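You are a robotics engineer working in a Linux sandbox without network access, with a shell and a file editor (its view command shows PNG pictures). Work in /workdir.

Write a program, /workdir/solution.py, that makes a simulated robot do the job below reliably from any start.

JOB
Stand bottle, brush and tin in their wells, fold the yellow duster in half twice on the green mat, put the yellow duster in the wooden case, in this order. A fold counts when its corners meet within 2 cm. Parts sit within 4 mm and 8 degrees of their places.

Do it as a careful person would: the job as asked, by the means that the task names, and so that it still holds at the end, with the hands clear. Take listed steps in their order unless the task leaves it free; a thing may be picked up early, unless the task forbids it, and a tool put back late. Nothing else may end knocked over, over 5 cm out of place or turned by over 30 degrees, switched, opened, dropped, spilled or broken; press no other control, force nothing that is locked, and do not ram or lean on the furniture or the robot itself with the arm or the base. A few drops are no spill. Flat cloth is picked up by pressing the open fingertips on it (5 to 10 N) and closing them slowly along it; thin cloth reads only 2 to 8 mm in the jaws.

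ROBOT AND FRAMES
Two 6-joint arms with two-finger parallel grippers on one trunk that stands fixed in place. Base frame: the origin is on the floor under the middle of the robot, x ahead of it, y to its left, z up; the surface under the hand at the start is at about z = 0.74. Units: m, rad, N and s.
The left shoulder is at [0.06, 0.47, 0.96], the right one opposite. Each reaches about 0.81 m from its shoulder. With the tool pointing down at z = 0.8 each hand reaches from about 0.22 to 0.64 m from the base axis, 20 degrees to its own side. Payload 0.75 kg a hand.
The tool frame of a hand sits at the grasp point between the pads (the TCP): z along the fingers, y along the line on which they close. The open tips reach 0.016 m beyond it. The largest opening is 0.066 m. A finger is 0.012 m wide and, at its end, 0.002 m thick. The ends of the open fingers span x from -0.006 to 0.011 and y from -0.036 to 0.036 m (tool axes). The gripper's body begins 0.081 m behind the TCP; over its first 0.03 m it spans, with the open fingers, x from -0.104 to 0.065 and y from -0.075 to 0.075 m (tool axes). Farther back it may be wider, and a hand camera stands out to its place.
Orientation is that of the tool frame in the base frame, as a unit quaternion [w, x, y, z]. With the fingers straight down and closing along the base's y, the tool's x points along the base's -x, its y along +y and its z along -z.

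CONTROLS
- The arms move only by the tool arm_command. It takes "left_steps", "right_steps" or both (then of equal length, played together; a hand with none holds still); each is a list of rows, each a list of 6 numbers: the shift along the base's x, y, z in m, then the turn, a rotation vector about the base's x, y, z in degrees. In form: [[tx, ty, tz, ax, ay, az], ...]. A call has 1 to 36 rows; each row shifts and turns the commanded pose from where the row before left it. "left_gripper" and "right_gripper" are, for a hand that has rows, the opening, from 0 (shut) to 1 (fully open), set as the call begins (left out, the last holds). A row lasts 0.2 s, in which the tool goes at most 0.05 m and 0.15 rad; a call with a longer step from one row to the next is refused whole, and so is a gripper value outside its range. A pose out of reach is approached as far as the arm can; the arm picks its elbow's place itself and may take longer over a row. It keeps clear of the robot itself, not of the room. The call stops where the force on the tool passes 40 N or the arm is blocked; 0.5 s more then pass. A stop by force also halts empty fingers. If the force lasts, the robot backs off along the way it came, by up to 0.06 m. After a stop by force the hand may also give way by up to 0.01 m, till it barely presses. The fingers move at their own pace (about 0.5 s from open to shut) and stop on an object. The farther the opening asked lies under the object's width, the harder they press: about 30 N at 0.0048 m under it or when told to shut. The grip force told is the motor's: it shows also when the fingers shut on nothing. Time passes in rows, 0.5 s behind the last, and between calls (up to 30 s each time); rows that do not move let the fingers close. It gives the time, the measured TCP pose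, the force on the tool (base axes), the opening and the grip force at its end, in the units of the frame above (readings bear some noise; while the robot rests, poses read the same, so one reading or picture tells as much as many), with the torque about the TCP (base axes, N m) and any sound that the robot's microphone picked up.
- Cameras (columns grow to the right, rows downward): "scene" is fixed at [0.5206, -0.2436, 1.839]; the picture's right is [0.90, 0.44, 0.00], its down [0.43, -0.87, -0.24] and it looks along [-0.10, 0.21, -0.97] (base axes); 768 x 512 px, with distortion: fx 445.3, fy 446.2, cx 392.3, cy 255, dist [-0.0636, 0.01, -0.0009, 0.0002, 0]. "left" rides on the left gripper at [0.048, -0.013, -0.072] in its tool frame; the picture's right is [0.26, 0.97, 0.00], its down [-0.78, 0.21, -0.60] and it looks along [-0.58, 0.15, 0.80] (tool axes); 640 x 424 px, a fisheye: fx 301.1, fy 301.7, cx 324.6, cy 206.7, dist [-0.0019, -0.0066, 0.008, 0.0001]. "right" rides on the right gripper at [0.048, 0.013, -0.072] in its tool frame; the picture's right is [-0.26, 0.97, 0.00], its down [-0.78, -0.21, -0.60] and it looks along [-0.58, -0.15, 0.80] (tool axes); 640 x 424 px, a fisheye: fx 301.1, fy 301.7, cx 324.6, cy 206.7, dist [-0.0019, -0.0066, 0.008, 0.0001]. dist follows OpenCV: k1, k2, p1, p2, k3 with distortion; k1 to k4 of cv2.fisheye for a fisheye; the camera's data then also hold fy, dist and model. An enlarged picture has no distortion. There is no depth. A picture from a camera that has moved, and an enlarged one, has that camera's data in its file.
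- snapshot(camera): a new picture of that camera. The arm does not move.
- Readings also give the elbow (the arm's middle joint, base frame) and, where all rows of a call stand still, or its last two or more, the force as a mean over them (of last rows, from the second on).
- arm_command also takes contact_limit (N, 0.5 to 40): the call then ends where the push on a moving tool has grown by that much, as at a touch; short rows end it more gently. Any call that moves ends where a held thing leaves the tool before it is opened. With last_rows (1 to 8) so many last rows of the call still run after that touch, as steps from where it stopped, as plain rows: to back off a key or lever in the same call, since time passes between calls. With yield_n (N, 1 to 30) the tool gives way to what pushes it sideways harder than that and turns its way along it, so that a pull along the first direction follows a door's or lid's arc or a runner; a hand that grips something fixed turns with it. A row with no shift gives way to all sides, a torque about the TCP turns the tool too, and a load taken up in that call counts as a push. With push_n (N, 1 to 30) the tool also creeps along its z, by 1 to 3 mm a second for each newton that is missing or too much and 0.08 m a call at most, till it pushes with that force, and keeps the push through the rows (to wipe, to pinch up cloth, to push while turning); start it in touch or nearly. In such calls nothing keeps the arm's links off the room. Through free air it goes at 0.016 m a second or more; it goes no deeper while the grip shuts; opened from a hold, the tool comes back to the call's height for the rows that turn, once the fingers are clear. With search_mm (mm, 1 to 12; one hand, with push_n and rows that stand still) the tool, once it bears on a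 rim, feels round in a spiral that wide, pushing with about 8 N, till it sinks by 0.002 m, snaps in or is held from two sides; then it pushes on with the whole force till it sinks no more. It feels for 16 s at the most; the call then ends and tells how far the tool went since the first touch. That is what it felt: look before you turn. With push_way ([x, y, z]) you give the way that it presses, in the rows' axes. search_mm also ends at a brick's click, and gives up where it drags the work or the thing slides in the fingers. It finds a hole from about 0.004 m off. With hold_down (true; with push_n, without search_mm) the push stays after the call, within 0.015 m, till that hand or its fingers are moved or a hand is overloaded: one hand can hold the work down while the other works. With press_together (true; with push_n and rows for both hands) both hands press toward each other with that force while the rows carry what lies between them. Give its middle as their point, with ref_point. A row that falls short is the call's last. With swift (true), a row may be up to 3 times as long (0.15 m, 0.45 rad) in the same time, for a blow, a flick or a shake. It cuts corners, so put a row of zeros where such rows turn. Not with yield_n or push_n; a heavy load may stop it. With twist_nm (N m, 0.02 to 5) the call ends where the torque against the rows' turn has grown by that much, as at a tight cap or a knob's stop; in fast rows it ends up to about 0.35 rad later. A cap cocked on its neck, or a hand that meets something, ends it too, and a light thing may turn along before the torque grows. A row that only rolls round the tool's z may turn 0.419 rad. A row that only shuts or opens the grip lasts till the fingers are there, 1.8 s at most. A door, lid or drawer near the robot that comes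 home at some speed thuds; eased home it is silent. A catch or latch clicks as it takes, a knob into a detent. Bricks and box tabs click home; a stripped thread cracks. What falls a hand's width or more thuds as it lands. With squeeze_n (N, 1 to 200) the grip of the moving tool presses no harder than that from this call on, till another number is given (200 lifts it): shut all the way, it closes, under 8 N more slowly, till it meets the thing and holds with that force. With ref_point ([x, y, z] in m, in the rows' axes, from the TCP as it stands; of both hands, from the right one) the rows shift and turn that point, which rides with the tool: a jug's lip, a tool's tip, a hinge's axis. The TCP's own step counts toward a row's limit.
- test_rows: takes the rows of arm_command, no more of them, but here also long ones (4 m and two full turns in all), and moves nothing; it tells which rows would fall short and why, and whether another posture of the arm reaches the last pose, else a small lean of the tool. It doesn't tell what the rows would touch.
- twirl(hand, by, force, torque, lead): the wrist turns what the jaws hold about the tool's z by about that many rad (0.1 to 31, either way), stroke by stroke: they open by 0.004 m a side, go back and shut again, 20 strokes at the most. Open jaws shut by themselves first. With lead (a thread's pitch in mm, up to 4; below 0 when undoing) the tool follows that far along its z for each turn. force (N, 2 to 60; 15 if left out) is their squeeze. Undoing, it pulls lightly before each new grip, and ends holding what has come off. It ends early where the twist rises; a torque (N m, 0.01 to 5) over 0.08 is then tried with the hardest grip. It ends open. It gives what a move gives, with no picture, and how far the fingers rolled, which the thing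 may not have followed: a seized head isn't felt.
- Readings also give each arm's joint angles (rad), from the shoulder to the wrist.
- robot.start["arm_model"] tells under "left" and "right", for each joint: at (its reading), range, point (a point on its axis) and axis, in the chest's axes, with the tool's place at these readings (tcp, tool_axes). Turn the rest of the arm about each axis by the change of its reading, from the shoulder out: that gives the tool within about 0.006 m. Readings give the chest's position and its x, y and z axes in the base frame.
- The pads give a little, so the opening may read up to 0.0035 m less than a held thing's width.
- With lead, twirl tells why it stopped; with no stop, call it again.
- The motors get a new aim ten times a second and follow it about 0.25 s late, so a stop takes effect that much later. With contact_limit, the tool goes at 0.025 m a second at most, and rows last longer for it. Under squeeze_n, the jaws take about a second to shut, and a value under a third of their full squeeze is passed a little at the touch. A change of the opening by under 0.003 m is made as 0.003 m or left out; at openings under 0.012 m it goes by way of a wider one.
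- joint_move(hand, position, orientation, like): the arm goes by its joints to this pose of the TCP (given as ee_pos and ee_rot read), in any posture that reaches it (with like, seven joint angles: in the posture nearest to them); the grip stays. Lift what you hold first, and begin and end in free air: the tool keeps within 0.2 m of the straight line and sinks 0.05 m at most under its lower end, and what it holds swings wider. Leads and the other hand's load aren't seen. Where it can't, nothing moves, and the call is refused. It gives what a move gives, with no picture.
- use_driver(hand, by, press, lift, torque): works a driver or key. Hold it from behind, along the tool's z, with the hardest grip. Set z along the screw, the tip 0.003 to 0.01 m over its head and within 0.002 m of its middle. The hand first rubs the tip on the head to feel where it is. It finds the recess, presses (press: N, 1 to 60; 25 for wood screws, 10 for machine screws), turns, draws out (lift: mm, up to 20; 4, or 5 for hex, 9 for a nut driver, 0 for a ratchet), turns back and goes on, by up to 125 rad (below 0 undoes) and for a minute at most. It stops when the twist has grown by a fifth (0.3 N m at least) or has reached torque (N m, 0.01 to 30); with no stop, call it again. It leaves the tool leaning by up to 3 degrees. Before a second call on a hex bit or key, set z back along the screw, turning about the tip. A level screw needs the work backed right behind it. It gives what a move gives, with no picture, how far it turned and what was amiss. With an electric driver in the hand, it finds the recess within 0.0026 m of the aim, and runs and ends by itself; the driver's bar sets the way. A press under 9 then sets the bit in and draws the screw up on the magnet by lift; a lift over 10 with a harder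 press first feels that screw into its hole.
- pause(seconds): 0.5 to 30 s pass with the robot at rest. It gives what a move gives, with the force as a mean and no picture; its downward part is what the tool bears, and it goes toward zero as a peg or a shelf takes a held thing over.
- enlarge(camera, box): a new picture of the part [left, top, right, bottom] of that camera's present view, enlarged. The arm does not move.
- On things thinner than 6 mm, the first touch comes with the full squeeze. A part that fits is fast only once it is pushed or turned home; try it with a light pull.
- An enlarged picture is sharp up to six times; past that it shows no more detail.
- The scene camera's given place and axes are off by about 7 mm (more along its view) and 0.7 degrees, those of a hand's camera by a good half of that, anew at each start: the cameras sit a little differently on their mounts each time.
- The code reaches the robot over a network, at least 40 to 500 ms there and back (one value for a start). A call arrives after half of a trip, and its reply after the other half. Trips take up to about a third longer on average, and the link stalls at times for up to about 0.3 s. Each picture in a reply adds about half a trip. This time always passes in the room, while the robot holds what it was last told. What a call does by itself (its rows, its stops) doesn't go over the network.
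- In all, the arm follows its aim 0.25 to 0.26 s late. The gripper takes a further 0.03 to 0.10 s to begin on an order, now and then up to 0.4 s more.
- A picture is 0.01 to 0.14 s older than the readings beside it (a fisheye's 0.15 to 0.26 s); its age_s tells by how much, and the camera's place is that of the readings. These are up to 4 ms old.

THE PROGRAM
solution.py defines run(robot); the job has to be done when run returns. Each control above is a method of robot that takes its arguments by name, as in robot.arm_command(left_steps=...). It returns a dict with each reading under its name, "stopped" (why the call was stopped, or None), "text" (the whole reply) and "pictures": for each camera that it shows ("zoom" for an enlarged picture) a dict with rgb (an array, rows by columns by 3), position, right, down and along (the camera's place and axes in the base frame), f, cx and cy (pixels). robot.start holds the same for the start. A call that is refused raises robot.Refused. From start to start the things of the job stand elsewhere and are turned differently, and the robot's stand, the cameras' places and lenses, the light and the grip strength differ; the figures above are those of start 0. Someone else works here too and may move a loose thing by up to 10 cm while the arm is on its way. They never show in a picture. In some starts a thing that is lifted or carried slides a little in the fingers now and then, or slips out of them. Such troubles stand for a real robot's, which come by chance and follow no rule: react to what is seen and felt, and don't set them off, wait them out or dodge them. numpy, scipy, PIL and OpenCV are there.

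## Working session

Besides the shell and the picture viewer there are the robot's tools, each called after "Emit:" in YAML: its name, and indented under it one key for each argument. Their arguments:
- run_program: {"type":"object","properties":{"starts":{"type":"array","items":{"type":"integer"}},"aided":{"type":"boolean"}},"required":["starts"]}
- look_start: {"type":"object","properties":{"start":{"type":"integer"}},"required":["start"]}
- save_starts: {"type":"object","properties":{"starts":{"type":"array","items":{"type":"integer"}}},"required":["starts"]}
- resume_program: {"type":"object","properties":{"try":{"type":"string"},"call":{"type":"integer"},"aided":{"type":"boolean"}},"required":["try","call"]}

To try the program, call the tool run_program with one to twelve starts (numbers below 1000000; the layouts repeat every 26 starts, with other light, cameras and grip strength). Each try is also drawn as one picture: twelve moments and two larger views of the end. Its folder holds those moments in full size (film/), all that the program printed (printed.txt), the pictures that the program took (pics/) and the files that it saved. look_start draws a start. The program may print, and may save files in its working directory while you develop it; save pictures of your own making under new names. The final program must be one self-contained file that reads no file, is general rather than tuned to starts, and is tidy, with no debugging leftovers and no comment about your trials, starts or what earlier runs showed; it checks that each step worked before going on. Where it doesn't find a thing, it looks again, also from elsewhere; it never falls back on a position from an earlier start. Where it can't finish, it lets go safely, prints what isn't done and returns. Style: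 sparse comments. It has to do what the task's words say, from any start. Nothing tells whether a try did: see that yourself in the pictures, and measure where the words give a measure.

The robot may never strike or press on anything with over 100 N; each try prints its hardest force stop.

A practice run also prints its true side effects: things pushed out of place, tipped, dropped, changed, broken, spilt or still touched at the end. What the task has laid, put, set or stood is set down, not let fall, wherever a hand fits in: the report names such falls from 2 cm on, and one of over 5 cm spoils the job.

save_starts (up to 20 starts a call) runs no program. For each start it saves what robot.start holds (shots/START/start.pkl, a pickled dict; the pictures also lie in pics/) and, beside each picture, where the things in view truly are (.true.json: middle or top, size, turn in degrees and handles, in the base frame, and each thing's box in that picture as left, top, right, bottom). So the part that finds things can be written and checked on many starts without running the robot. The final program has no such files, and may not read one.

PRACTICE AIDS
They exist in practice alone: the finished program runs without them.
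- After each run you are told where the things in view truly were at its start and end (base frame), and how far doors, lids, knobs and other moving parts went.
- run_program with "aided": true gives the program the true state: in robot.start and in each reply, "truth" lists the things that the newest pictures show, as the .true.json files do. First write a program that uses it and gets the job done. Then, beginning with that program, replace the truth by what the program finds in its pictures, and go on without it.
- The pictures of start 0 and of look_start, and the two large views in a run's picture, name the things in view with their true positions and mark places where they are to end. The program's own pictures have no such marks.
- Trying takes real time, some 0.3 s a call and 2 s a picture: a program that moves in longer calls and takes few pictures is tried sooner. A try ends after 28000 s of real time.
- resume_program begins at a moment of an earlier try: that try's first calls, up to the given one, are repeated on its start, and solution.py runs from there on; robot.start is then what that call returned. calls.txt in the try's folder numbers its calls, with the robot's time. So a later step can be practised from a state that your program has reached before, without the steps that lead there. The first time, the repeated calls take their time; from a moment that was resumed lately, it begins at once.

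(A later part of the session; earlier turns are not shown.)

```bash
cd /workdir; for s in 2 8 10 3 13 22; do echo == $s; cat runs/018_start$s/log.txt | cut -c1-200; done
```

```text
== 2
variant 0 0.012 3
start w [0.0659, 0.0659] [[384, 4, 741], [474, -271, 741], [717, -196, 741], [627, 78, 743]] top 0.743 open 1.0 AD 254 BC 254 max 388
corner left [0.003 0.001 0.   ]
corner right [ 0.004 -0.001  0.   ]
push l t 17.0 [ 0.395 -0.002  0.759] err [-1.3  1.   2.2] [0.4 0.2 0.1] F [-6.0, 9.5, 5.8] w 0.0439 
push r t 17.0 [ 0.479 -0.262  0.756] err [ 2.   1.4 -0.6] [0.1 0.1 0.4] F [-5.2, -3.1, 10.1] w 0.0445 
pressed w [0.0439, 0.0445] [[384, 4, 741], [474, -271, 741], [717, -196, 741], [627, 78, 743]] top 0.743 open 1.0 AD 254 BC 254 max 388
shut w [0.0015, 0.0011] [[387, 2, 740], [477, -269, 741], [712, -202, 741], [624, 73, 743]] top 0.748 open 1.0 AD 247 BC 244 max 384
lifted w [0.0015, 0.0011] [[387, 3, 757], [471, -269, 773], [705, -209, 741], [624, 69, 743]] top 0.773 open 1.0 AD 246 BC 244 max 383
hang w [0.0015, 0.0006] [[289, -68, 991], [481, -280, 1011], [475, -280, 762], [326, -40, 778]] top 1.011 open 0.13 AD 218 BC 249 max 369
draped w [0.0015, 0.0004] [[427, 43, 847], [607, -172, 833], [470, -273, 741], [336, -33, 741]] top 0.851 open 0.75 AD 159 BC 193 max 336
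over w [0.0015, 0.0004] [[359, -13, 784], [500, -261, 794], [456, -285, 741], [336, -28, 741]] top 0.794 open 0.59 AD 51 BC 73 max 292
down w [0.0015, 0.0004] [[335, -28, 744], [459, -286, 752], [448, -292, 741], [330, -28, 741]] top 0.761 open 0.54 AD 6 BC 17 max 289
opened w [0.0325, 0.0323] [[330, -37, 746], [449, -281, 741], [448, -292, 741], [330, -28, 741]] top 0.759 open 0.54 AD 10 BC 11 max 289
FOLD1 w [0.0325, 0.0323] [[329, -37, 747], [449, -280, 742], [448, -292, 741], [330, -28, 741]] top 0.759 open 0.54 AD 11 BC 12 max 289
corner left [ 0.    -0.003  0.   ]
corner right [-0.002  0.001  0.   ]
push l t 55.6 [0.441 0.007 0.759] err [6.3 3.9 3.6] [-0.5  0.   0.9] F [-7.2, 8.0, 7.4] w 0.0445 
push r t 55.6 [ 0.337 -0.03   0.759] err [ 2.4 -1.3  2. ] [-0.3 -0.  -0.2] F [-5.1, -7.0, 7.1] w 0.0441 
pressed w [0.0445, 0.0441] [[329, -36, 747], [449, -280, 742], [448, -292, 741], [331, -28, 741]] top 0.755 open 0.54 AD 10 BC 12 max 289
shut w [0.0015, 0.0013] [[335, -29, 745], [440, -273, 742], [440, -287, 741], [338, -29, 740]] top 0.76 open 0.5 AD 6 BC 14 max 279
lifted w [0.0015, 0.0015] [[339, -58, 769], [459, -257, 742], [461, -270, 741], [342, -58, 764]] top 0.78 open 0.47 AD 6 BC 13 max 246
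hang w [0.0015, 0.0013] [[285, -114, 1039], [315, -62, 801], [312, -53, 775], [287, -111, 1035]] top 1.057 open 0.1 AD 5 BC 28 max 272
draped w [0.0015, 0.0013] [[490, -112, 860], [369, -73, 747], [332, -64, 744], [492, -109, 856]] top 0.869 open 0.32 AD 5 BC 38 max 202
out of reach left [0.39  0.035 0.785]
out of reach right [ 0.39  -0.064  0.785]
over w [0.0015, 0.0013] [[404, -63, 808], [382, -75, 747], [346, -75, 743], [407, -59, 804]] top 0.82 open 0.29 AD 6 BC 36 max 88
out of reach left [0.368 0.029 0.76 ]
out of reach right [ 0.368 -0.071  0.76 ]
out of reach left [0.368 0.029 0.747]
out of reach right [ 0.368 -0.071  0.747]
down w [0.0015, 0.0013] [[272, -87, 761], [365, -88, 746], [329, -78, 741], [273, -84, 758]] top 0.804 open 0.23 AD 4 BC 38 max 94
opened w [0.0325, 0.0325] [[283, -77, 746], [367, -88, 748], [329, -77, 741], [291, -55, 753]] top 0.804 open 0.23 AD 24 BC 40 max 85
out of reach left [0.358 0.029 0.8  ]
out of reach right [ 0.358 -0.071  0.8  ]
FOLD2 w [0.0325, 0.0325] [[270, -81, 741], [367, -88, 748], [329, -77, 741], [280, -54, 750]] top 0.788 open 0.26 AD 30 BC 40 max 98
out of reach left [0.324 0.01  0.74 ]
corner left None
corner right [ 0.001 -0.005  0.   ]
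out of reach left [0.324 0.01  0.74 ]
push l t 99.9 [0.323 0.015 0.76 ] err [ 1.5 -1.9  5.2] [-0.6 -0.1  0.2] F [-4.8, 7.5, 7.8] w 0.0505 
push r t 99.9 [ 0.279 -0.078  0.758] err [1.7 2.9 2.2] [ 0.6 -0.4  0.7] F [-6.3, -10.3, 11.2] w 0.0498 
pressed w [0.0505, 0.0498] [[270, -82, 741], [367, -87, 748], [329, -77, 741], [281, -54, 742]] top 0.778 open 0.27 AD 30 BC 40 max 97
shut w [0.0019, 0.0017] [[270, -79, 742], [368, -87, 749], [330, -77, 741], [296, -61, 743]] top 0.782 open 0.24 AD 32 BC 40 max 99
out of reach left [0.325 0.008 0.765]
lifted w [0.0017, 0.0017] [[268, -78, 760], [366, -87, 748], [329, -77, 741], [296, -61, 755]] top 0.797 open 0.24 AD 33 BC 39 max 99
out of reach left [0.365 0.008 0.82 ]
hang w [0.0017, 0.0017] [[464, -93, 907], [445, -57, 752], [407, -67, 741], [470, -56, 888]] top 0.936 open 0.21 AD 42 BC 41 max 177
out of reach left [0.35  0.008 0.77 ]
out of reach right [ 0.35  -0.088  0.77 ]
out of reach left [0.33  0.008 0.748]
out of reach right [ 0.33  -0.088  0.748]
down w [0.0017, 0.0017] [[393, -94, 816], [441, -59, 751], [406, -63, 748], [394, -33, 781]] top 0.845 open 0.23 AD 70 BC 35 max 88
opened w [0.0376, 0.0378] [[379, -91, 742], [440, -60, 750], [406, -63, 744], [389, -39, 748]] top 0.819 open 0.23 AD 53 BC 35 max 69
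out of reach left [0.32  0.008 0.8  ]
out of reach right [ 0.32  -0.088  0.8  ]
CASE w [0.0376, 0.0378] [[368, -82, 746], [440, -60, 750], [405, -63, 744], [390, -40, 752]] top 0.783 open 0.25 AD 48 BC 36 max 75
== 8
variant 1 0.016 3
start w [0.066, 0.066] [[337, -6, 741], [408, -287, 741], [655, -230, 741], [584, 51, 743]] top 0.743 open 1.0 AD 253 BC 253 max 389
corner left [0.    0.004 0.   ]
corner right [-0.002 -0.001  0.   ]
push l t 16.9 [ 0.351 -0.015  0.757] err [ 0.1 -0.3  0.3] [-0.  -0.1  0. ] F [-5.0, 8.4, 5.8] w 0.0516 
push r t 16.9 [ 0.416 -0.275  0.755] err [-1.3 -0.5 -2. ] [ 0.  -0.1  0.7] F [-8.2, -5.1, 13.3] w 0.0523 
pressed w [0.0516, 0.0523] [[337, -6, 741], [408, -287, 741], [655, -230, 741], [584, 51, 743]] top 0.743 open 1.0 AD 253 BC 253 max 389
shut w [0.0016, 0.0013] [[345, -11, 753], [409, -283, 741], [646, -233, 741], [577, 48, 743]] top 0.753 open 1.0 AD 240 BC 242 max 374
lifted w [0.0015, 0.0005] [[346, -11, 773], [406, -281, 775], [640, -241, 741], [578, 42, 743]] top 0.775 open 0.99 AD 240 BC 240 max 375
hang w [0.0014, 0.0003] [[292, -66, 1001], [476, -278, 1011], [477, -292, 763], [320, -51, 761]] top 1.011 open 0.12 AD 242 BC 248 max 377
draped w [0.0014, 0.0003] [[429, 40, 845], [602, -171, 830], [476, -274, 741], [306, -42, 741]] top 0.845 open 0.75 AD 181 BC 185 max 335
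over w [0.0014, 0.0003] [[346, -32, 810], [506, -249, 797], [477, -274, 741], [307, -41, 741]] top 0.81 open 0.54 AD 80 BC 68 max 293
down w [0.0014, 0.0003] [[315, -44, 762], [478, -268, 763], [475, -276, 741], [307, -41, 741]] top 0.763 open 0.52 AD 23 BC 24 max 289
opened w [0.0404, 0.0403] [[304, -52, 747], [474, -254, 747], [475, -276, 741], [308, -41, 741]] top 0.76 open 0.53 AD 13 BC 23 max 288
FOLD1 w [0.0404, 0.0403] [[304, -52, 747], [474, -254, 747], [475, -276, 741], [308, -41, 741]] top 0.76 open 0.53 AD 13 BC 23 max 288
corner left [ 0.002 -0.     0.   ]
corner right [0.    0.015 0.   ]
push l t 54.1 [0.399 0.01  0.758] err [-1.8  1.5  2.4] [ 0.2  0.3 -0.1] F [-6.6, 8.5, 7.8] w 0.052 
push r t 54.1 [ 0.321 -0.039  0.758] err [2.5 2.9 1.1] [ 0.5 -0.5  0.4] F [-6.7, -11.2, 10.8] w 0.0531 
pressed w [0.052, 0.0531] [[303, -53, 745], [474, -254, 747], [475, -276, 741], [308, -41, 741]] top 0.759 open 0.53 AD 14 BC 23 max 288
shut w [0.0156, 0.0211] [[303, -32, 745], [458, -241, 747], [462, -265, 741], [312, -33, 741]] top 0.768 open 0.48 AD 10 BC 25 max 282
lifted w [0.0023, 0.0213] [[318, -9, 746], [461, -233, 747], [466, -258, 741], [315, -17, 741]] top 0.792 open 0.46 AD 10 BC 26 max 290
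hang w [0.0023, 0.0213] [[280, -9, 965], [334, -59, 813], [310, -68, 787], [335, -3, 960]] top 1.056 open 0.13 AD 56 BC 37 max 190
draped w [0.0023, 0.0213] [[485, -18, 799], [434, -84, 740], [382, -73, 741], [527, -23, 787]] top 0.89 open 0.24 AD 44 BC 53 max 160
out of reach left [0.455 0.021 0.785]
out of reach right [ 0.455 -0.069  0.785]
over w [0.0023, 0.0213] [[478, 37, 741], [452, -87, 741], [412, -94, 741], [512, 39, 741]] top 0.79 open 0.26 AD 34 BC 41 max 166
out of reach left [0.444 0.009 0.76 ]
out of reach right [ 0.444 -0.081  0.76 ]
out of reach left [0.444 0.009 0.747]
out of reach right [ 0.444 -0.081  0.747]
down w [0.0023, 0.0213] [[478, 37, 741], [452, -87, 741], [413, -94, 741], [496, 43, 741]] top 0.772 open 0.25 AD 19 BC 40 max 160
opened w [0.0403, 0.0403] [[478, 37, 741], [452, -87, 741], [412, -94, 741], [497, 45, 743]] top 0.773 open 0.26 AD 21 BC 41 max 163
out of reach left [0.434 0.009 0.8  ]
out of reach right [ 0.434 -0.081  0.8  ]
FOLD2 w [0.0403, 0.0403] [[478, 37, 741], [452, -87, 741], [412, -94, 741], [497, 45, 743]] top 0.773 open 0.26 AD 21 BC 41 max 163
out of reach left [ 0.435 -0.004  0.74 ]
out of reach right [ 0.439 -0.088  0.74 ]
corner left None
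corner right [ 0.023 -0.003  0.   ]
out of reach left [ 0.435 -0.004  0.74 ]
out of reach right [ 0.462 -0.091  0.74 ]
push l t 85.3 [ 0.405 -0.048  0.82 ] err [-24.6 -49.5  65.4] [ -1.5  -2.3 -13.8] F [-3.6, -15.4, -4.3] w 0.0642 
push r t 85.3 [ 0.441 -0.06   0.832] err [-16.   36.5  77. ] [ 9.9  6.9 -3.3] F [-1.4, 22.2, 4.4] w 0.0579 
pressed w [0.0642, 0.0579] [[478, 37, 741], [452, -87, 741], [412, -94, 741], [497, 45, 743]] top 0.773 open 0.26 AD 21 BC 41 max 163
shut w [0.0642, 0.0328] [[478, 37, 741], [452, -87, 741], [412, -94, 741], [497, 45, 743]] top 0.773 open 0.26 AD 21 BC 41 max 163
out of reach left [ 0.447 -0.003  0.765]
out of reach right [ 0.451 -0.092  0.765]
lifted w [0.0641, 0.0327] [[478, 37, 741], [452, -87, 741], [412, -94, 741], [497, 45, 743]] top 0.773 open 0.26 AD 21 BC 41 max 163
out of reach right [ 0.491 -0.092  0.82 ]
STOP stopped in row 6 (right hand): the arm was blocked (hand on the other arm); the commanded pose is now the measured one
hang w [0.066, 0.0314] [[478, 37, 741], [452, -87, 741], [412, -94, 741], [497, 45, 743]] top 0.773 open 0.26 AD 21 BC 41 max 163
out of reach left [0.35  0.005 0.77 ]
out of reach right [ 0.35  -0.085  0.77 ]
out of reach left [0.33  0.005 0.748]
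out of reach right [ 0.33  -0.085  0.748]
STOP stopped in row 8 (left hand): the arm was blocked (hand on the other arm); the commanded pose is now the measured one
down w [0.0415, 0.0157] [[478, 37, 741], [452, -87, 741], [412, -94, 741], [497, 45, 743]] top 0.773 open 0.26 AD 21 BC 41 max 163
opened w [0.0489, 0.0445] [[478, 37, 741], [452, -87, 741], [412, -94, 741], [497, 45, 743]] top 0.773 open 0.26 AD 21 BC 41 max 163
out of reach left [0.32  0.005 0.8  ]
out of reach right [ 0.32  -0.085  0.8  ]
CASE w [0.0462, 0.0457] [[478, 37, 741], [452, -87, 741], [412, -94, 741], [497, 45, 743]] top 0.773 open 0.26 AD 21 BC 41 max 163
== 10
variant 2 0.021 3
start w [0.0659, 0.0659] [[440, 63, 741], [401, -224, 741], [651, -264, 741], [691, 22, 743]] top 0.743 open 1.0 AD 254 BC 253 max 389
corner left [0.    0.001 0.   ]
corner right [-0.002 -0.005  0.   ]
push l t 18.0 [0.458 0.056 0.758] err [-0.5  3.5  1.6] [ 0.8  0.5 -0.7] F [-5.9, 5.9, 7.8] w 0.0621 
push r t 18.0 [ 0.422 -0.206  0.757] err [-2.7 -0.9  0.1] [-0.5  0.7  0.5] F [-5.9, -3.7, 7.6] w 0.0618 
pressed w [0.0621, 0.0618] [[440, 63, 741], [401, -224, 741], [651, -264, 741], [691, 22, 743]] top 0.743 open 1.0 AD 254 BC 253 max 389
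shut w [0.0013, 0.0019] [[447, 53, 751], [402, -223, 740], [631, -271, 741], [683, 14, 743]] top 0.758 open 0.95 AD 239 BC 234 max 373
lifted w [0.0013, 0.0019] [[453, 52, 774], [412, -217, 765], [631, -271, 741], [683, 14, 743]] top 0.788 open 0.94 AD 235 BC 227 max 370
hang w [0.0013, 0.0019] [[287, -79, 998], [462, -289, 993], [486, -305, 793], [313, -78, 770]] top 1.012 open 0.16 AD 229 BC 202 max 364
draped w [0.0013, 0.0019] [[423, 29, 855], [593, -183, 824], [507, -278, 741], [322, -56, 741]] top 0.855 open 0.69 AD 174 BC 153 max 338
over w [0.0013, 0.0019] [[361, -26, 791], [528, -248, 778], [506, -279, 741], [324, -54, 741]] top 0.799 open 0.59 AD 68 BC 53 max 296
down w [0.0013, 0.0019] [[337, -49, 757], [506, -272, 748], [505, -280, 741], [324, -54, 741]] top 0.77 open 0.52 AD 21 BC 11 max 290
opened w [0.0506, 0.0499] [[333, -54, 749], [498, -272, 744], [505, -280, 741], [324, -54, 741]] top 0.769 open 0.52 AD 12 BC 11 max 290
FOLD1 w [0.0506, 0.0499] [[333, -54, 749], [498, -272, 744], [505, -280, 741], [324, -54, 741]] top 0.769 open 0.52 AD 12 BC 11 max 290
corner left [-0.006 -0.007  0.   ]
corner right [-0.005 -0.001  0.   ]
push l t 58.7 [ 0.42  -0.001  0.76 ] err [ 1.6 -1.6  4.6] [-0.7 -0.8 -0.1] F [-8.3, 9.9, 9.7] w 0.0621 
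push r t 58.7 [ 0.345 -0.051  0.758] err [-0.3 -1.1  1.6] [-0.1 -0.1 -0.3] F [-5.5, -8.6, 6.1] w 0.0611 
pressed w [0.0621, 0.0611] [[329, -55, 749], [498, -272, 745], [505, -280, 741], [324, -54, 741]] top 0.761 open 0.52 AD 9 BC 11 max 290
shut w [0.0032, 0.0026] [[326, -55, 753], [487, -261, 742], [489, -270, 741], [330, -54, 740]] top 0.771 open 0.45 AD 14 BC 9 max 270
lifted w [0.0032, 0.0026] [[325, -67, 772], [494, -254, 744], [497, -263, 741], [328, -66, 760]] top 0.782 open 0.44 AD 12 BC 10 max 263
hang w [0.0029, 0.0026] [[274, -120, 1042], [332, -80, 805], [332, -73, 805], [277, -115, 1031]] top 1.062 open 0.1 AD 12 BC 7 max 248
draped w [0.0029, 0.0026] [[471, -123, 858], [408, -83, 750], [400, -71, 749], [474, -118, 846]] top 0.878 open 0.19 AD 13 BC 14 max 140
out of reach left [0.459 0.029 0.785]
out of reach right [ 0.459 -0.052  0.785]
over w [0.0029, 0.0026] [[451, -70, 797], [423, -89, 749], [419, -83, 748], [456, -63, 787]] top 0.823 open 0.26 AD 13 BC 7 max 60
out of reach left [0.441 0.02  0.76 ]
out of reach right [ 0.441 -0.061  0.76 ]
out of reach left [0.441 0.02  0.747]
out of reach right [ 0.441 -0.061  0.747]
down w [0.0029, 0.0026] [[452, -72, 796], [423, -89, 749], [419, -83, 748], [457, -66, 786]] top 0.822 open 0.26 AD 13 BC 7 max 59
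opened w [0.0506, 0.0502] [[447, -85, 744], [423, -90, 746], [419, -84, 746], [456, -75, 743]] top 0.78 open 0.26 AD 13 BC 7 max 38
out of reach left [0.431 0.02  0.8  ]
out of reach right [ 0.431 -0.061  0.8  ]
FOLD2 w [0.0506, 0.0502] [[447, -85, 744], [423, -90, 746], [419, -84, 746], [456, -75, 743]] top 0.78 open 0.26 AD 13 BC 7 max 38
out of reach right [ 0.441 -0.061  0.74 ]
corner left None
corner right None
out of reach right [ 0.441 -0.061  0.74 ]
push l t 104.0 [0.412 0.002 0.759] err [-1.7 -4.2  3.2] [-0.3 -0.  -1. ] F [-8.6, 9.2, 13.2] w 0.0621 
push r t 104.0 [ 0.439 -0.07   0.753] err [ 1.5 -1.2 -1.5] [ 0.7  0.4 -0.6] F [-2.6, -7.1, 8.7] w 0.0656 
pressed w [0.0621, 0.0656] [[453, -126, 743], [427, -107, 748], [425, -100, 747], [463, -111, 743]] top 0.779 open 0.26 AD 18 BC 7 max 40
shut w [0.0467, 0.0] [[452, -126, 743], [426, -107, 747], [423, -102, 747], [461, -111, 743]] top 0.778 open 0.26 AD 17 BC 6 max 39
retry right
out of reach right [ 0.442 -0.059  0.74 ]
retry right
out of reach right [ 0.437 -0.045  0.74 ]
out of reach right [ 0.436 -0.044  0.765]
lifted w [0.047, 0.0] [[454, -123, 743], [426, -105, 747], [424, -93, 744], [462, -109, 742]] top 0.777 open 0.26 AD 16 BC 13 max 42
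hang w [0.047, 0.0] [[454, -123, 743], [426, -105, 747], [424, -93, 744], [462, -109, 742]] top 0.777 open 0.26 AD 16 BC 13 max 42
out of reach left [ 0.35  -0.015  0.77 ]
out of reach right [ 0.35  -0.065  0.77 ]
< truncated lines 176-221 >
...ght [ 0.465 -0.094  0.76 ]
out of reach left [0.465 0.064 0.747]
out of reach right [ 0.465 -0.094  0.747]
down w [0.0017, 0.0023] [[492, 42, 748], [449, -142, 751], [450, -82, 741], [526, -4, 741]] top 0.8 open 0.3 AD 58 BC 61 max 189
opened w [0.0317, 0.0323] [[491, 42, 747], [451, -141, 741], [450, -82, 741], [526, -5, 741]] top 0.79 open 0.32 AD 59 BC 59 max 187
out of reach left [0.455 0.064 0.8  ]
out of reach right [ 0.455 -0.094  0.8  ]
FOLD2 w [0.0317, 0.0323] [[491, 42, 747], [451, -141, 741], [450, -82, 741], [526, -5, 741]] top 0.79 open 0.32 AD 59 BC 59 max 187
out of reach left [0.492 0.031 0.74 ]
out of reach right [ 0.468 -0.131  0.74 ]
corner left None
corner right None
out of reach left [0.492 0.031 0.74 ]
out of reach right [ 0.468 -0.131  0.74 ]
STOP stopped in row 8 (right hand): the force on the tool passed its limit at 40 N (the readings are from after the stop); the commanded pose is now the measured one
push l t 141.9 [0.49  0.035 0.782] err [ 2.4 -2.1 27.1] [-2.2  0.  -1.2] F [-4.7, 4.3, 9.5] w 0.0498 
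push r t 141.9 [ 0.484 -0.132  0.776] err [21.9  3.6 21.6] [-5.2 -2.8 10.2] F [-4.3, -3.9, 4.9] w 0.0502 
pressed w [0.0498, 0.0502] [[491, 42, 748], [451, -141, 741], [450, -82, 741], [535, -20, 741]] top 0.784 open 0.33 AD 76 BC 59 max 187
shut w [0.0, 0.0] [[491, 42, 748], [453, -144, 741], [450, -82, 741], [537, -20, 741]] top 0.784 open 0.33 AD 78 BC 62 max 190
retry left
out of reach left [0.494 0.029 0.74 ]
retry left
out of reach left [0.48  0.029 0.74 ]
retry right
out of reach right [ 0.47  -0.129  0.74 ]
retry right
out of reach right [ 0.47  -0.129  0.74 ]
out of reach left [0.487 0.028 0.765]
out of reach right [ 0.464 -0.128  0.765]
lifted w [0.0, 0.0007] [[489, 40, 743], [357, -79, 751], [443, -79, 741], [535, -27, 741]] top 0.791 open 0.32 AD 81 BC 87 max 186
out of reach right [ 0.504 -0.128  0.82 ]
hang w [0.0, 0.0007] [[489, 40, 744], [442, -101, 765], [443, -79, 741], [535, -28, 741]] top 0.786 open 0.31 AD 82 BC 33 max 150
out of reach left [0.35  0.038 0.77 ]
out of reach right [ 0.35  -0.118  0.77 ]
out of reach left [0.33  0.038 0.748]
out of reach right [ 0.33  -0.118  0.748]
down w [0.0, 0.0003] [[488, 40, 744], [452, -98, 793], [443, -79, 741], [535, -28, 741]] top 0.807 open 0.3 AD 83 BC 56 max 151
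opened w [0.038, 0.0383] [[488, 40, 744], [375, -81, 741], [443, -79, 741], [535, -28, 741]] top 0.785 open 0.34 AD 83 BC 68 max 169
out of reach left [0.32  0.038 0.8  ]
out of reach right [ 0.32  -0.118  0.8  ]
CASE w [0.038, 0.0383] [[488, 40, 744], [375, -81, 741], [443, -79, 741], [535, -28, 741]] top 0.785 open 0.34 AD 83 BC 68 max 169
== 13
variant 4 0.016 3
start w [0.0659, 0.0659] [[367, -18, 741], [369, -307, 741], [622, -310, 741], [620, -21, 743]] top 0.743 open 1.0 AD 253 BC 253 max 388
out of reach right [ 0.382 -0.291  0.74 ]
corner left [ 0. -0.  0.]
corner right None
out of reach right [ 0.382 -0.291  0.74 ]
push l t 19.4 [ 0.383 -0.029  0.758] err [ 0.2 -0.7  1.6] [-0.2 -0.2 -0.1] F [-7.1, 11.2, 8.9] w 0.0519 
push r t 19.4 [ 0.379 -0.296  0.76 ] err [1.8 0.5 5.7] [ 0.1  0.5 -0. ] F [-5.0, -0.2, 7.1] w 0.0521 
pressed w [0.0519, 0.0521] [[367, -18, 741], [369, -307, 741], [622, -310, 741], [620, -21, 743]] top 0.743 open 1.0 AD 253 BC 253 max 388
shut w [0.0019, 0.0] [[367, -21, 747], [366, -301, 741], [620, -305, 741], [607, -16, 743]] top 0.753 open 0.99 AD 240 BC 254 max 380
retry right
out of reach right [ 0.385 -0.289  0.74 ]
retry right
out of reach right [ 0.385 -0.289  0.74 ]
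lifted w [0.0019, 0.0] [[370, -18, 758], [362, -294, 741], [613, -306, 741], [607, -17, 743]] top 0.76 open 0.98 AD 237 BC 251 max 377
hang w [0.0017, 0.0] [[285, -72, 995], [309, -60, 754], [515, -121, 741], [267, -33, 798]] top 1.003 open 0.2 AD 202 BC 215 max 346
draped w [0.0017, 0.0] [[422, 37, 851], [299, -91, 741], [512, -118, 741], [319, -75, 745]] top 0.851 open 0.37 AD 185 BC 215 max 215
out of reach right [ 0.569 -0.011  0.842]
out of reach right [ 0.555 -0.076  0.785]
over w [0.0017, 0.0] [[411, 35, 851], [298, -91, 741], [512, -118, 741], [319, -76, 745]] top 0.851 open 0.38 AD 179 BC 216 max 216
out of reach right [ 0.547 -0.11   0.76 ]
out of reach left [ 0.293 -0.055  0.747]
out of reach right [ 0.547 -0.11   0.747]
down w [0.0015, 0.0] [[405, 46, 843], [300, -89, 741], [512, -118, 741], [323, -71, 743]] top 0.851 open 0.38 AD 174 BC 214 max 221
opened w [0.0395, 0.0399] [[450, 110, 769], [300, -89, 741], [512, -118, 741], [322, -71, 744]] top 0.78 open 0.41 AD 223 BC 214 max 251
out of reach left [ 0.291 -0.065  0.8  ]
out of reach right [ 0.545 -0.12   0.8  ]
FOLD1 w [0.0395, 0.0399] [[450, 110, 769], [300, -89, 741], [512, -118, 741], [322, -71, 744]] top 0.78 open 0.41 AD 223 BC 214 max 251
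corner left None
corner right [0.006 0.005 0.   ]
push l t 113.0 [ 0.423 -0.029  0.996] err [ 52.7 -22.4 240.3] [ 10.5  63.3 113.9] F [14.2, -17.7, 4.8] w 0.0514 
push r t 113.0 [ 0.539 -0.293  1.03 ] err [ 215.8 -213.3  273.1] [-29.6  10.   92.1] F [2.7, 1.1, 4.6] w 0.0521 
pressed w [0.0514, 0.0521] [[450, 110, 769], [300, -89, 741], [512, -118, 741], [322, -71, 744]] top 0.78 open 0.41 AD 223 BC 214 max 251
shut w [0.0, 0.0] [[450, 110, 769], [300, -89, 741], [512, -118, 741], [322, -71, 744]] top 0.78 open 0.41 AD 223 BC 214 max 251
retry left
retry left
retry right
retry right
lifted w [0.0, 0.0017] [[506, 10, 746], [416, -135, 749], [524, -143, 741], [359, -96, 742]] top 0.825 open 0.32 AD 181 BC 109 max 181
hang w [0.0, 0.0017] [[539, -30, 749], [364, -141, 741], [510, -163, 741], [351, -86, 743]] top 0.784 open 0.35 AD 196 BC 148 max 207
STOP stopped in row 22 (right hand): the force on the tool passed its limit at 46 N (the readings are from after the stop); the commanded pose is now the measured one
draped w [0.0, 0.0017] [[501, -53, 744], [406, -88, 749], [508, -181, 741], [361, -79, 745]] top 0.781 open 0.3 AD 142 BC 138 max 179
out of reach right [ 0.506 -0.12   0.785]
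over w [0.0, 0.0017] [[502, -51, 746], [409, -89, 751], [509, -180, 741], [362, -80, 745]] top 0.791 open 0.31 AD 143 BC 136 max 178
out of reach right [ 0.473 -0.12   0.76 ]
out of reach left [ 0.473 -0.045  0.747]
out of reach right [ 0.473 -0.12   0.747]
down w [0.0, 0.0017] [[509, -48, 752], [419, -85, 741], [509, -179, 741], [362, -79, 745]] top 0.793 open 0.31 AD 150 BC 130 max 178
opened w [0.0399, 0.0397] [[511, -48, 754], [418, -84, 741], [509, -180, 741], [362, -80, 745]] top 0.782 open 0.31 AD 153 BC 132 max 178
out of reach right [ 0.463 -0.12   0.8  ]
FOLD2 w [0.0399, 0.0397] [[509, -49, 748], [403, -84, 742], [498, -197, 741], [360, -77, 745]] top 0.778 open 0.34 AD 152 BC 148 max 183
out of reach left [ 0.401 -0.05   0.74 ]
out of reach right [ 0.392 -0.159  0.74 ]
corner left [ 0.003 -0.001  0.   ]
corner right None
out of reach left [ 0.405 -0.051  0.74 ]
out of reach right [ 0.392 -0.159  0.74 ]
STOP stopped in row 5 (right hand): the force on the tool passed its limit at 40 N (the readings are from after the stop); the commanded pose is now the measured one
push l t 292.3 [0.384 0.363 0.896] err [-15.1 407.7 141.1] [ 64.5 -56.5 -52.1] F [1.6, -1.6, 5.5] w 0.058 
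push r t 292.3 [ 0.346 -0.097  0.803] err [-40.1  66.5  48.5] [ 72.6  77.1 -27. ] F [-6.8, -8.8, 15.7] w 0.0575 
pressed w [0.058, 0.0575] [[509, -49, 748], [408, -83, 753], [498, -197, 741], [361, -78, 746]] top 0.777 open 0.33 AD 151 BC 146 max 182
shut w [0.0, 0.0] [[509, -49, 748], [408, -83, 753], [498, -197, 741], [361, -78, 746]] top 0.777 open 0.33 AD 151 BC 146 max 182
retry left
out of reach left [ 0.411 -0.057  0.74 ]
retry left
out of reach left [ 0.411 -0.057  0.74 ]
retry right
out of reach right [ 0.397 -0.17   0.74 ]
out of reach left [ 0.409 -0.058  0.765]
out of reach right [ 0.399 -0.169  0.765]
lifted w [0.0, 0.0017] [[507, -49, 749], [374, -117, 741], [503, -194, 741], [359, -77, 745]] top 0.791 open 0.35 AD 151 BC 150 max 186
out of reach right [ 0.439 -0.169  0.82 ]
STOP stopped in row 9 (left hand): the force on the tool passed its limit at 40 N (the readings are from after the stop); the commanded pose is now the measured one
hang w [0.0, 0.0017] [[507, -49, 749], [375, -116, 741], [503, -194, 741], [359, -77, 745]] top 0.791 open 0.35 AD 151 BC 150 max 186
out of reach left [0.35  0.016 0.77 ]
out of reach right [ 0.35  -0.096  0.77 ]
out of reach left [0.33  0.016 0.748]
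out of reach right [ 0.33  -0.096  0.748]
down w [0.0, 0.0017] [[507, -49, 749], [422, -105, 768], [500, -197, 741], [360, -78, 745]] top 0.823 open 0.29 AD 150 BC 124 max 184
opened w [0.0458, 0.0456] [[506, -50, 748], [404, -87, 742], [500, -197, 741], [360, -78, 745]] top 0.778 open 0.33 AD 149 BC 146 max 184
out of reach left [0.32  0.016 0.8  ]
out of reach right [ 0.32  -0.096  0.8  ]
CASE w [0.0458, 0.0456] [[506, -50, 748], [404, -87, 742], [500, -197, 741], [360, -78, 745]] top 0.778 open 0.33 AD 149 BC 146 max 184
== 22
variant 5 0.021 3
start w [0.066, 0.066] [[435, 18, 741], [403, -270, 741], [655, -303, 741], [686, -15, 743]] top 0.743 open 1.0 AD 253 BC 254 max 389
corner left [ 0. -0.  0.]
corner right [ 0.001 -0.004  0.   ]
push l t 17.1 [0.447 0.    0.76 ] err [ 1.2 -2.4  3. ] [-1.1 -0.3  0.5] F [-8.0, 8.8, 10.5] w 0.0618 
push r t 17.1 [ 0.416 -0.255  0.758] err [-3.7 -1.6  0.9] [0.  0.5 0.2] F [-6.2, -3.7, 9.1] w 0.0618 
pressed w [0.0618, 0.0618] [[435, 18, 741], [403, -270, 741], [655, -303, 741], [686, -15, 743]] top 0.743 open 1.0 AD 253 BC 254 max 389
shut w [0.0018, 0.0019] [[441, 12, 742], [407, -266, 741], [642, -306, 741], [677, -18, 743]] top 0.753 open 0.96 AD 238 BC 238 max 376
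lifted w [0.0018, 0.0016] [[440, 13, 757], [407, -264, 770], [642, -305, 741], [676, -18, 743]] top 0.77 open 0.95 AD 238 BC 240 max 377
STOP stopped in row 16 (right hand): the held thing left the tool; the commanded pose is now the measured one
hang w [0.0016, 0.0] [[289, -74, 988], [307, -101, 753], [387, -156, 747], [293, -29, 801]] top 1.004 open 0.14 AD 192 BC 97 max 273
draped w [0.0016, 0.0] [[424, 33, 850], [313, -91, 768], [387, -156, 747], [441, -6, 741]] top 0.859 open 0.24 AD 117 BC 101 max 218
over w [0.0018, 0.0] [[493, 48, 778], [369, -73, 772], [361, -145, 745], [503, -32, 741]] top 0.785 open 0.28 AD 89 BC 77 max 236
out of reach left [ 0.538 -0.015  0.76 ]
out of reach left [ 0.538 -0.015  0.747]
down w [0.0018, 0.0] [[539, 5, 761], [374, -79, 765], [359, -145, 745], [503, -32, 740]] top 0.782 open 0.28 AD 56 BC 71 max 235
opened w [0.0499, 0.0499] [[544, -9, 777], [374, -79, 766], [359, -145, 745], [503, -32, 741]] top 0.78 open 0.3 AD 59 BC 71 max 232
out of reach left [ 0.532 -0.008  0.8  ]
FOLD1 w [0.0499, 0.0499] [[580, -22, 789], [374, -79, 766], [359, -145, 745], [503, -32, 741]] top 0.789 open 0.31 AD 91 BC 71 max 257
out of reach left [0.546 0.002 0.74 ]
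corner left None
corner right [ 0.007 -0.001  0.   ]
out of reach left [0.546 0.002 0.74 ]
push l t 59.4 [0.542 0.014 0.761] err [-4.6  4.4  6.1] [0.3 0.1 0.8] F [9.5, -4.7, 2.9] w 0.0621 
push r t 59.4 [ 0.354 -0.088  0.761] err [-2.  -6.8  4.6] [-1.2  0.4 -0.5] F [-1.9, -5.1, 4.5] w 0.0619 
pressed w [0.0621, 0.0619] [[594, -17, 784], [375, -82, 759], [362, -143, 741], [502, -31, 740]] top 0.784 open 0.31 AD 103 BC 65 max 267
shut w [0.0019, 0.0034] [[597, 5, 774], [395, -99, 754], [360, -129, 754], [504, -31, 740]] top 0.774 open 0.26 AD 105 BC 46 max 273
out of reach left [0.53  0.026 0.765]
lifted w [0.0018, 0.0021] [[561, 51, 779], [396, -111, 753], [371, -156, 749], [479, -2, 741]] top 0.779 open 0.28 AD 105 BC 52 max 283
out of reach left [ 0.583 -0.037  0.904]
hang w [0.0018, 0.0021] [[567, 33, 948], [478, -160, 777], [436, -213, 940], [514, -45, 864]] top 0.991 open 0.21 AD 126 BC 176 max 279
out of reach right [ 0.484 -0.162  0.855]
STOP stopped in row 18 (left hand): the held thing left the tool; the commanded pose is now the measured one
draped w [0.0, 0.0021] [[338, -104, 741], [460, -228, 809], [394, -216, 937], [383, -181, 788]] top 0.981 open 0.14 AD 101 BC 145 max 233
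out of reach left [0.473 0.001 0.785]
out of reach right [ 0.473 -0.203  0.785]
over w [0.0, 0.0021] [[355, -122, 760], [553, -198, 744], [512, -228, 773], [449, -210, 745]] top 0.81 open 0.23 AD 130 BC 58 max 213
out of reach right [ 0.543 -0.194  0.76 ]
out of reach right [ 0.543 -0.194  0.747]
down w [0.0, 0.0021] [[355, -128, 756], [555, -198, 740], [548, -212, 754], [466, -206, 771]] top 0.773 open 0.26 AD 136 BC 21 max 212
opened w [0.0499, 0.0504] [[354, -130, 754], [554, -197, 740], [551, -227, 757], [461, -209, 771]] top 0.774 open 0.26 AD 134 BC 35 max 220
out of reach right [ 0.533 -0.194  0.8  ]
FOLD2 w [0.0499, 0.0504] [[353, -131, 754], [554, -197, 740], [543, -232, 752], [458, -212, 768]] top 0.778 open 0.26 AD 133 BC 39 max 215
out of reach left [ 0.373 -0.134  0.74 ]
corner left None
corner right None
out of reach left [ 0.373 -0.134  0.74 ]
STOP stopped in row 3 (left hand): the arm was blocked (hand on the other arm); the commanded pose is now the measured one
push l t 106.7 [ 0.414 -0.109  0.782] err [48.3 22.5 27.1] [-0.  -1.5  4.2] F [-4.0, 12.6, 0.8] w 0.0658 stopped in row 6 (right hand): the force on the tool passed its limit at 40 N (the readings are
push r t 106.7 [ 0.37  -0.137  0.758] err [ 4.3 -7.6  3.2] [-0.8 -1.5  0.6] F [-2.5, -4.7, 4.7] w 0.066 stopped in row 6 (right hand): the force on the tool passed its limit at 40 N (the readings are 
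pressed w [0.0658, 0.066] [[353, -128, 757], [554, -197, 741], [543, -231, 752], [457, -212, 766]] top 0.779 open 0.27 AD 134 BC 37 max 216
shut w [0.0, 0.0016] [[375, -133, 767], [552, -196, 741], [540, -229, 753], [452, -217, 762]] top 0.781 open 0.26 AD 114 BC 37 max 191
retry left
out of reach left [ 0.376 -0.136  0.74 ]
STOP stopped in row 4 (left hand): the arm was blocked (hand on the other arm); the commanded pose is now the measured one
retry left
out of reach left [ 0.376 -0.136  0.74 ]
STOP stopped in row 3 (left hand): the arm was blocked (hand on the other arm); the commanded pose is now the measured one
lifted w [0.0, 0.0016] [[383, -148, 789], [552, -196, 741], [540, -230, 753], [452, -217, 763]] top 0.789 open 0.26 AD 101 BC 38 max 182
out of reach left [ 0.45  -0.123  0.915]
hang w [0.0, 0.0016] [[502, -63, 931], [548, -171, 740], [515, -186, 752], [440, -144, 741]] top 0.931 open 0.21 AD 216 BC 38 max 224
out of reach left [ 0.35  -0.034  0.77 ]
out of reach right [ 0.35  -0.046  0.77 ]
out of reach left [ 0.33  -0.034  0.748]
out of reach right [ 0.33  -0.046  0.748]
down w [0.0, 0.0016] [[327, -42, 788], [517, -144, 741], [492, -157, 758], [407, -165, 741]] top 0.788 open 0.29 AD 154 BC 33 max 221
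opened w [0.0554, 0.0559] [[307, -29, 762], [517, -144, 741], [492, -157, 758], [407, -165, 741]] top 0.783 open 0.3 AD 170 BC 33 max 240
out of reach left [ 0.32  -0.034  0.8  ]
out of reach right [ 0.32  -0.046  0.8  ]
CASE w [0.0564, 0.0559] [[307, -29, 762], [517, -144, 741], [492, -157, 758], [407, -165, 741]] top 0.783 open 0.3 AD 170 BC 33 max 240
```

```bash
cd /workdir; ls runs/018_start10/pics | grep png | tr '\n' ' '; echo; cat mont.py; cat src/b_arm.py; python3 -c "import mujoco" ; cat dev.py
```

```text
000_left.png 000_right.png 000_scene.png 003_zoom.png 006_left.png 007_right.png 012_left.png 013_right.png 015_left.png 016_right.png 019_left.png 020_right.png 024_left.png 026_zoom.png 029_left.png 030_right.png 032_left.png 033_right.png 036_left.png 040_zoom.png 042_left.png 043_right.png 048_left.png 049_right.png 053_left.png 054_right.png 056_left.png 057_right.png 061_left.png 064_zoom.png 066_left.png 067_right.png 070_left.png 071_right.png 073_left.png 078_zoom.png 080_left.png 081_right.png 086_left.png 087_right.png 089_left.png 091_right.png 093_right.png 100_right.png 107_left.png 108_right.png 112_left.png 114_left.png 117_left.png 120_zoom.png 
import sys
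from PIL import Image, ImageDraw
def mont(out, files, cols=3, w=512):
    ims=[Image.open(f).convert('RGB') for f in files]
    ims=[im.resize((w,int(im.height*w/im.width)),Image.LANCZOS) for im in ims]
    rows=[ims[i:i+cols] for i in range(0,len(ims),cols)]
    H=sum(max(im.height for im in r) for r in rows)
    W=Image.new('RGB',(w*cols,H)); y=0; k=0
    for r in rows:
        for i,im in enumerate(r):
            ImageDraw.Draw(im).text((4,4),files[k].split('/')[-1],fill=(255,0,255)); k+=1
            W.paste(im,(i*w,y))
        y+=max(im.height for im in r)
    W.save(out)
if __name__=='__main__':
    mont(sys.argv[1],sys.argv[4:],int(sys.argv[2]),int(sys.argv[3]))


# ---------------------------------------------------------------- arms

JOINT_PLAY = np.array([0.5, 0.5, 1.0, 2.0, 2.0, 3.0]) / 1e3
FULL_OPEN = 0.066


def friction_leads(q):
    """How far the command has to lead joints that turn back, and joints that turn ahead."""
    wrist = UPPER_ARM * np.sin(q[1] + ELBOW_KINK) + FOREARM * np.sin(q[1] + q[2])
    hand = HAND * (np.sin(q[1] + q[2]) * np.cos(q[4]) + np.cos(q[1] + q[2]) * np.sin(q[4]) * np.cos(q[3]))
    return np.array([[-2.0, -3 - 74 * wrist - 23 * hand, -14.0, -3.0, -3.5, -3.5],
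                     [1.5, 9 - 26 * wrist - 25 * hand, -1.0, 3.0, 3.5, 3.0]]) / 1e3


def slack(q):
    """How far a posture is from the stretched arm, the straight wrist and the joints' ends (rad)."""
    return min(q[2] - 0.5, 2.9 - q[2], q[4] - 0.3, 2.1 - q[4], 2.9 - abs(q[3]), 2.9 - abs(q[5]), 1.15 - q[1])


class Arm:
    """One arm. Poses and joint angles are the true ones: the readings corrected by the surveyed offsets."""

    def __init__(self, rig, side):
        self.rig, self.side = rig, side
        self.sign = 1 if side == "left" else -1
        self.offsets, self.mount_error = np.zeros(6), np.zeros(6)
        self.mount = self.read.inv() @ Picture(rig.state["pictures"][side]).told
        self.way, self.learned = np.zeros(6), np.zeros((2, 6))
        self.command, self.q = self.read, self.joints

    def reading(self, name):
        return self.rig.state[f"{self.side}_{name}"]

    @property
    def read(self):
        w, x, y, z = self.reading("ee_rot")
        return Pose(self.reading("ee_pos"), Rotation.from_quat([x, y, z, w]).as_matrix())

    @property
    def joints(self):
        return inverse(self.side, self.read) + self.offsets

    @property
    def pose(self):
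        return forward(self.side, self.joints)

    @property
    def aim(self):
        return forward(self.side, self.q)

    @property
    def width(self):
        return self.reading("grip_width")

    @property
    def camera(self):
        return self.mount.nudged(self.mount_error)

    def rebase(self, learn=True):
        """Take up the path from where the arm has got to; a free arm also shows its friction."""
        self.q = self.joints
        lead = inverse(self.side, self.command) + self.offsets - self.q
        back, ahead = friction_leads(self.q) + self.learned
        way = 2 * (lead - back) / np.maximum(ahead - back, 1e-3) - 1
        if learn:
            way = np.where(np.abs(self.way) == 1, self.way * 2, way)
            self.learned += [(way < -1) * (lead - back), (way > 1) * (lead - ahead)]
            overlap = np.maximum(np.diff(friction_leads(self.q) + self.learned, axis=0)[0] * -1 + 1e-3, 0)
            self.learned += [-overlap * (way > 1), overlap * (way < -1)]
        self.way = np.clip(way, -1, 1)

    def resync(self):
        self.command = self.read
        self.learned[:] = 0
        self.rebase(learn=False)

    def commands(self, path):
        out = []
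        for q in path:
            self.way = np.clip(self.way + (q - self.q) / JOINT_PLAY, -1, 1)
            self.q = q
            back, ahead = friction_leads(q) + self.learned
            out.append(forward(self.side, q - self.offsets + back + (ahead - back) * (self.way + 1) / 2))
        return out

    def line(self, poses, step=0.04):
        """Joint path along straight lines through the poses."""
        path, last = [], self.aim
        for pose in poses:
            gap = last.gap(pose)
            n = int(max(norm(gap[:3]) / step, norm(gap[3:]) / min(0.12, 6 * step))) + 1
            path += [inverse(self.side, last.nudged(gap * (i + 1) / n)) for i in range(n)]
            last = pose
        return path

    def swing(self, pose, step=0.04):
        """Joint path straight through joint space."""
        goal = inverse(self.side, pose)
        fine = [forward(self.side, q) for q in np.linspace(self.q, goal, 9)]
        gaps = np.array([a.gap(b) for a, b in zip(fine, fine[1:])])
        n = int(8 * max(norm(gaps[:, :3]).max() / step, norm(gaps[:, 3:]).max() / min(0.13, 4 * step))) + 1
        return list(np.linspace(self.q, goal, n + 1)[1:])

    def follow(self, poses, step=0.04, free=True, **options):
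        if free:
            self.rebase()
        return self.rig.play({self: self.line(poses, step)}, **options)

    def settle(self, pose, within=0.001, tries=4):
        for _ in range(tries):
            gap = self.pose.gap(pose)
            if norm(gap[:3]) < within and norm(gap[3:]) < 0.012:
                break
            self.follow([pose], 0.01)

    def grip(self, width, rows=1, **options):
        return self.rig.play({self: [self.q] * rows}, grips={self: width}, **options)

    def look(self, points=None):
        """A picture from this hand, enlarged on the points if there are any."""
        pic = Picture(self.rig.robot.snapshot(camera=self.side)["pictures"][self.side])
        pic.q = inverse(self.side, pic.told @ self.mount.inv())
        pic.tool = forward(self.side, pic.q + self.offsets)
        pic.pose = pic.tool @ self.camera
        return pic


class Rig:
    def __init__(self, robot):
        self.robot, self.state = robot, robot.start
        self.left, self.right = self.arms = Arm(self, "left"), Arm(self, "right")
        self.overview = Picture(robot.start["pictures"]["scene"])

    def play(self, paths, grips=None, rest=0, **options):
        """Run joint paths side by side; returns why they were stopped, or None."""
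        n = max(len(path) for path in paths.values()) + rest
        poses = {arm: arm.commands(path + path[-1:] * (n - len(path))) for arm, path in paths.items()}
        rows = {arm: [] for arm in paths}
        for i in range(n):
            gaps = {arm: arm.command.gap(poses[arm][i]) for arm in paths}
            parts = int(max(max(norm(g[:3]) / 0.049, norm(g[3:]) / 0.147) for g in gaps.values())) + 1
            for arm, g in gaps.items():
                rows[arm] += [[round(float(v) / parts, 7) for v in np.r_[g[:3], np.degrees(g[3:])]]] * parts
                arm.command = poses[arm][i]
        options.update({arm.side + "_gripper": float(np.clip(w / FULL_OPEN, 0, 1)) for arm, w in (grips or {}).items()})
        for i in range(0, len(next(iter(rows.values()))), 36):
            self.state = self.robot.arm_command(**{a.side + "_steps": r[i:i + 36] for a, r in rows.items()}, **options)
            if self.state["stopped"]:
                for arm in paths:
                    arm.resync()
                return self.state["stopped"]
        return None

    def travel(self, goals, step=0.04, **options):
        for arm in goals:
            arm.rebase()
        return self.play({arm: arm.swing(pose, step) for arm, pose in goals.items()}, **options)

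    def park(self, *arms, **options):
        return self.travel({a: Pose([0.24, a.sign * 0.66, 1.0], tool_axes(a.sign * 0.3)) for a in arms or self.arms},
                           **options)

    def look(self, points=None):
        """A picture from the scene camera, enlarged on the points if there are any."""
        if points is None:
            pic = Picture(self.robot.snapshot(camera="scene")["pictures"]["scene"])
        else:
            pic = Picture(self.robot.enlarge(camera="scene", box=self.overview.box(points, 3))["pictures"]["zoom"])
        pic.pose = self.overview.pose
        return pic
import os, builtins
def print(*a):
    if '/runs/' in os.getcwd():
        with open('log.txt','a') as f: builtins.print(*a,file=f)
    else: builtins.print(*a)
START=int(os.getcwd().split('start')[-1]) if '/runs/' in os.getcwd() else 0
np.set_printoptions(precision=3,suppress=True,linewidth=200)
import pickle, json
def dump(tag,arm,goal=None):
    r=arm.pose; s=''
    if goal is not None: g=goal.gap(r); s=f'err {np.round(g[:3]*1e3,1)} {np.round(np.degrees(g[3:]),1)}'
    print(tag,arm.side[0],'t',arm.rig.state['t'],r.p.round(4),s,'F',arm.reading('force'),'w',arm.width,arm.rig.state['stopped'] or '')
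def thing(r,name,key='centre'):
    return next((t for t in r['truth'] if t['name']==name and key in t),None)
def cube(c,r):
    return np.array(c)+np.array([[a,b,d] for a in(-1,1) for b in(-1,1) for d in(-1,1)])*r
def load(path):
    p=json.load(open(path+'.json')); p['rgb']=cv2.imread(path+'.png')[...,::-1].copy(); return Picture(p)
def save_state(rig,case,name='state.pkl',**more):
    o=rig.overview
    pickle.dump(dict(arms=[(a.offsets,a.mount_error,a.mount.p,a.mount.R) for a in rig.arms],case=(case.p,case.R),view=(o.pose.p,o.pose.R),start=rig.robot.start,**more),open(name,'wb'))
def restore(robot,path):
    d=pickle.load(open(path,'rb')); now=robot.start; robot.start=d['start']; rig=Rig(robot); robot.start=now
    rig.state=robot.pause(seconds=.5)
    for a,(o,m,p,R) in zip(rig.arms,d['arms']):
        a.offsets,a.mount_error,a.mount=o,m,Pose(p,R); a.resync()
    rig.overview.pose=Pose(*d['view'])
    return rig,Pose(*d['case']),d
def surveyed(robot):
    rig=Rig(robot); rig.park(); f=f'/workdir/cache/{START}.pkl'
    if os.path.exists(f):
        d=pickle.load(open(f,'rb'))
        for a,(o,m,p,R) in zip(rig.arms,d['arms']):
            a.q=a.q+o-a.offsets; a.offsets,a.mount_error=o,m
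        rig.overview.pose=Pose(*d['view']); return rig,Pose(*d['case'])
    sv=Survey(rig,find_case(rig)); sv.run(); save_state(rig,sv.case); return rig,sv.case
```

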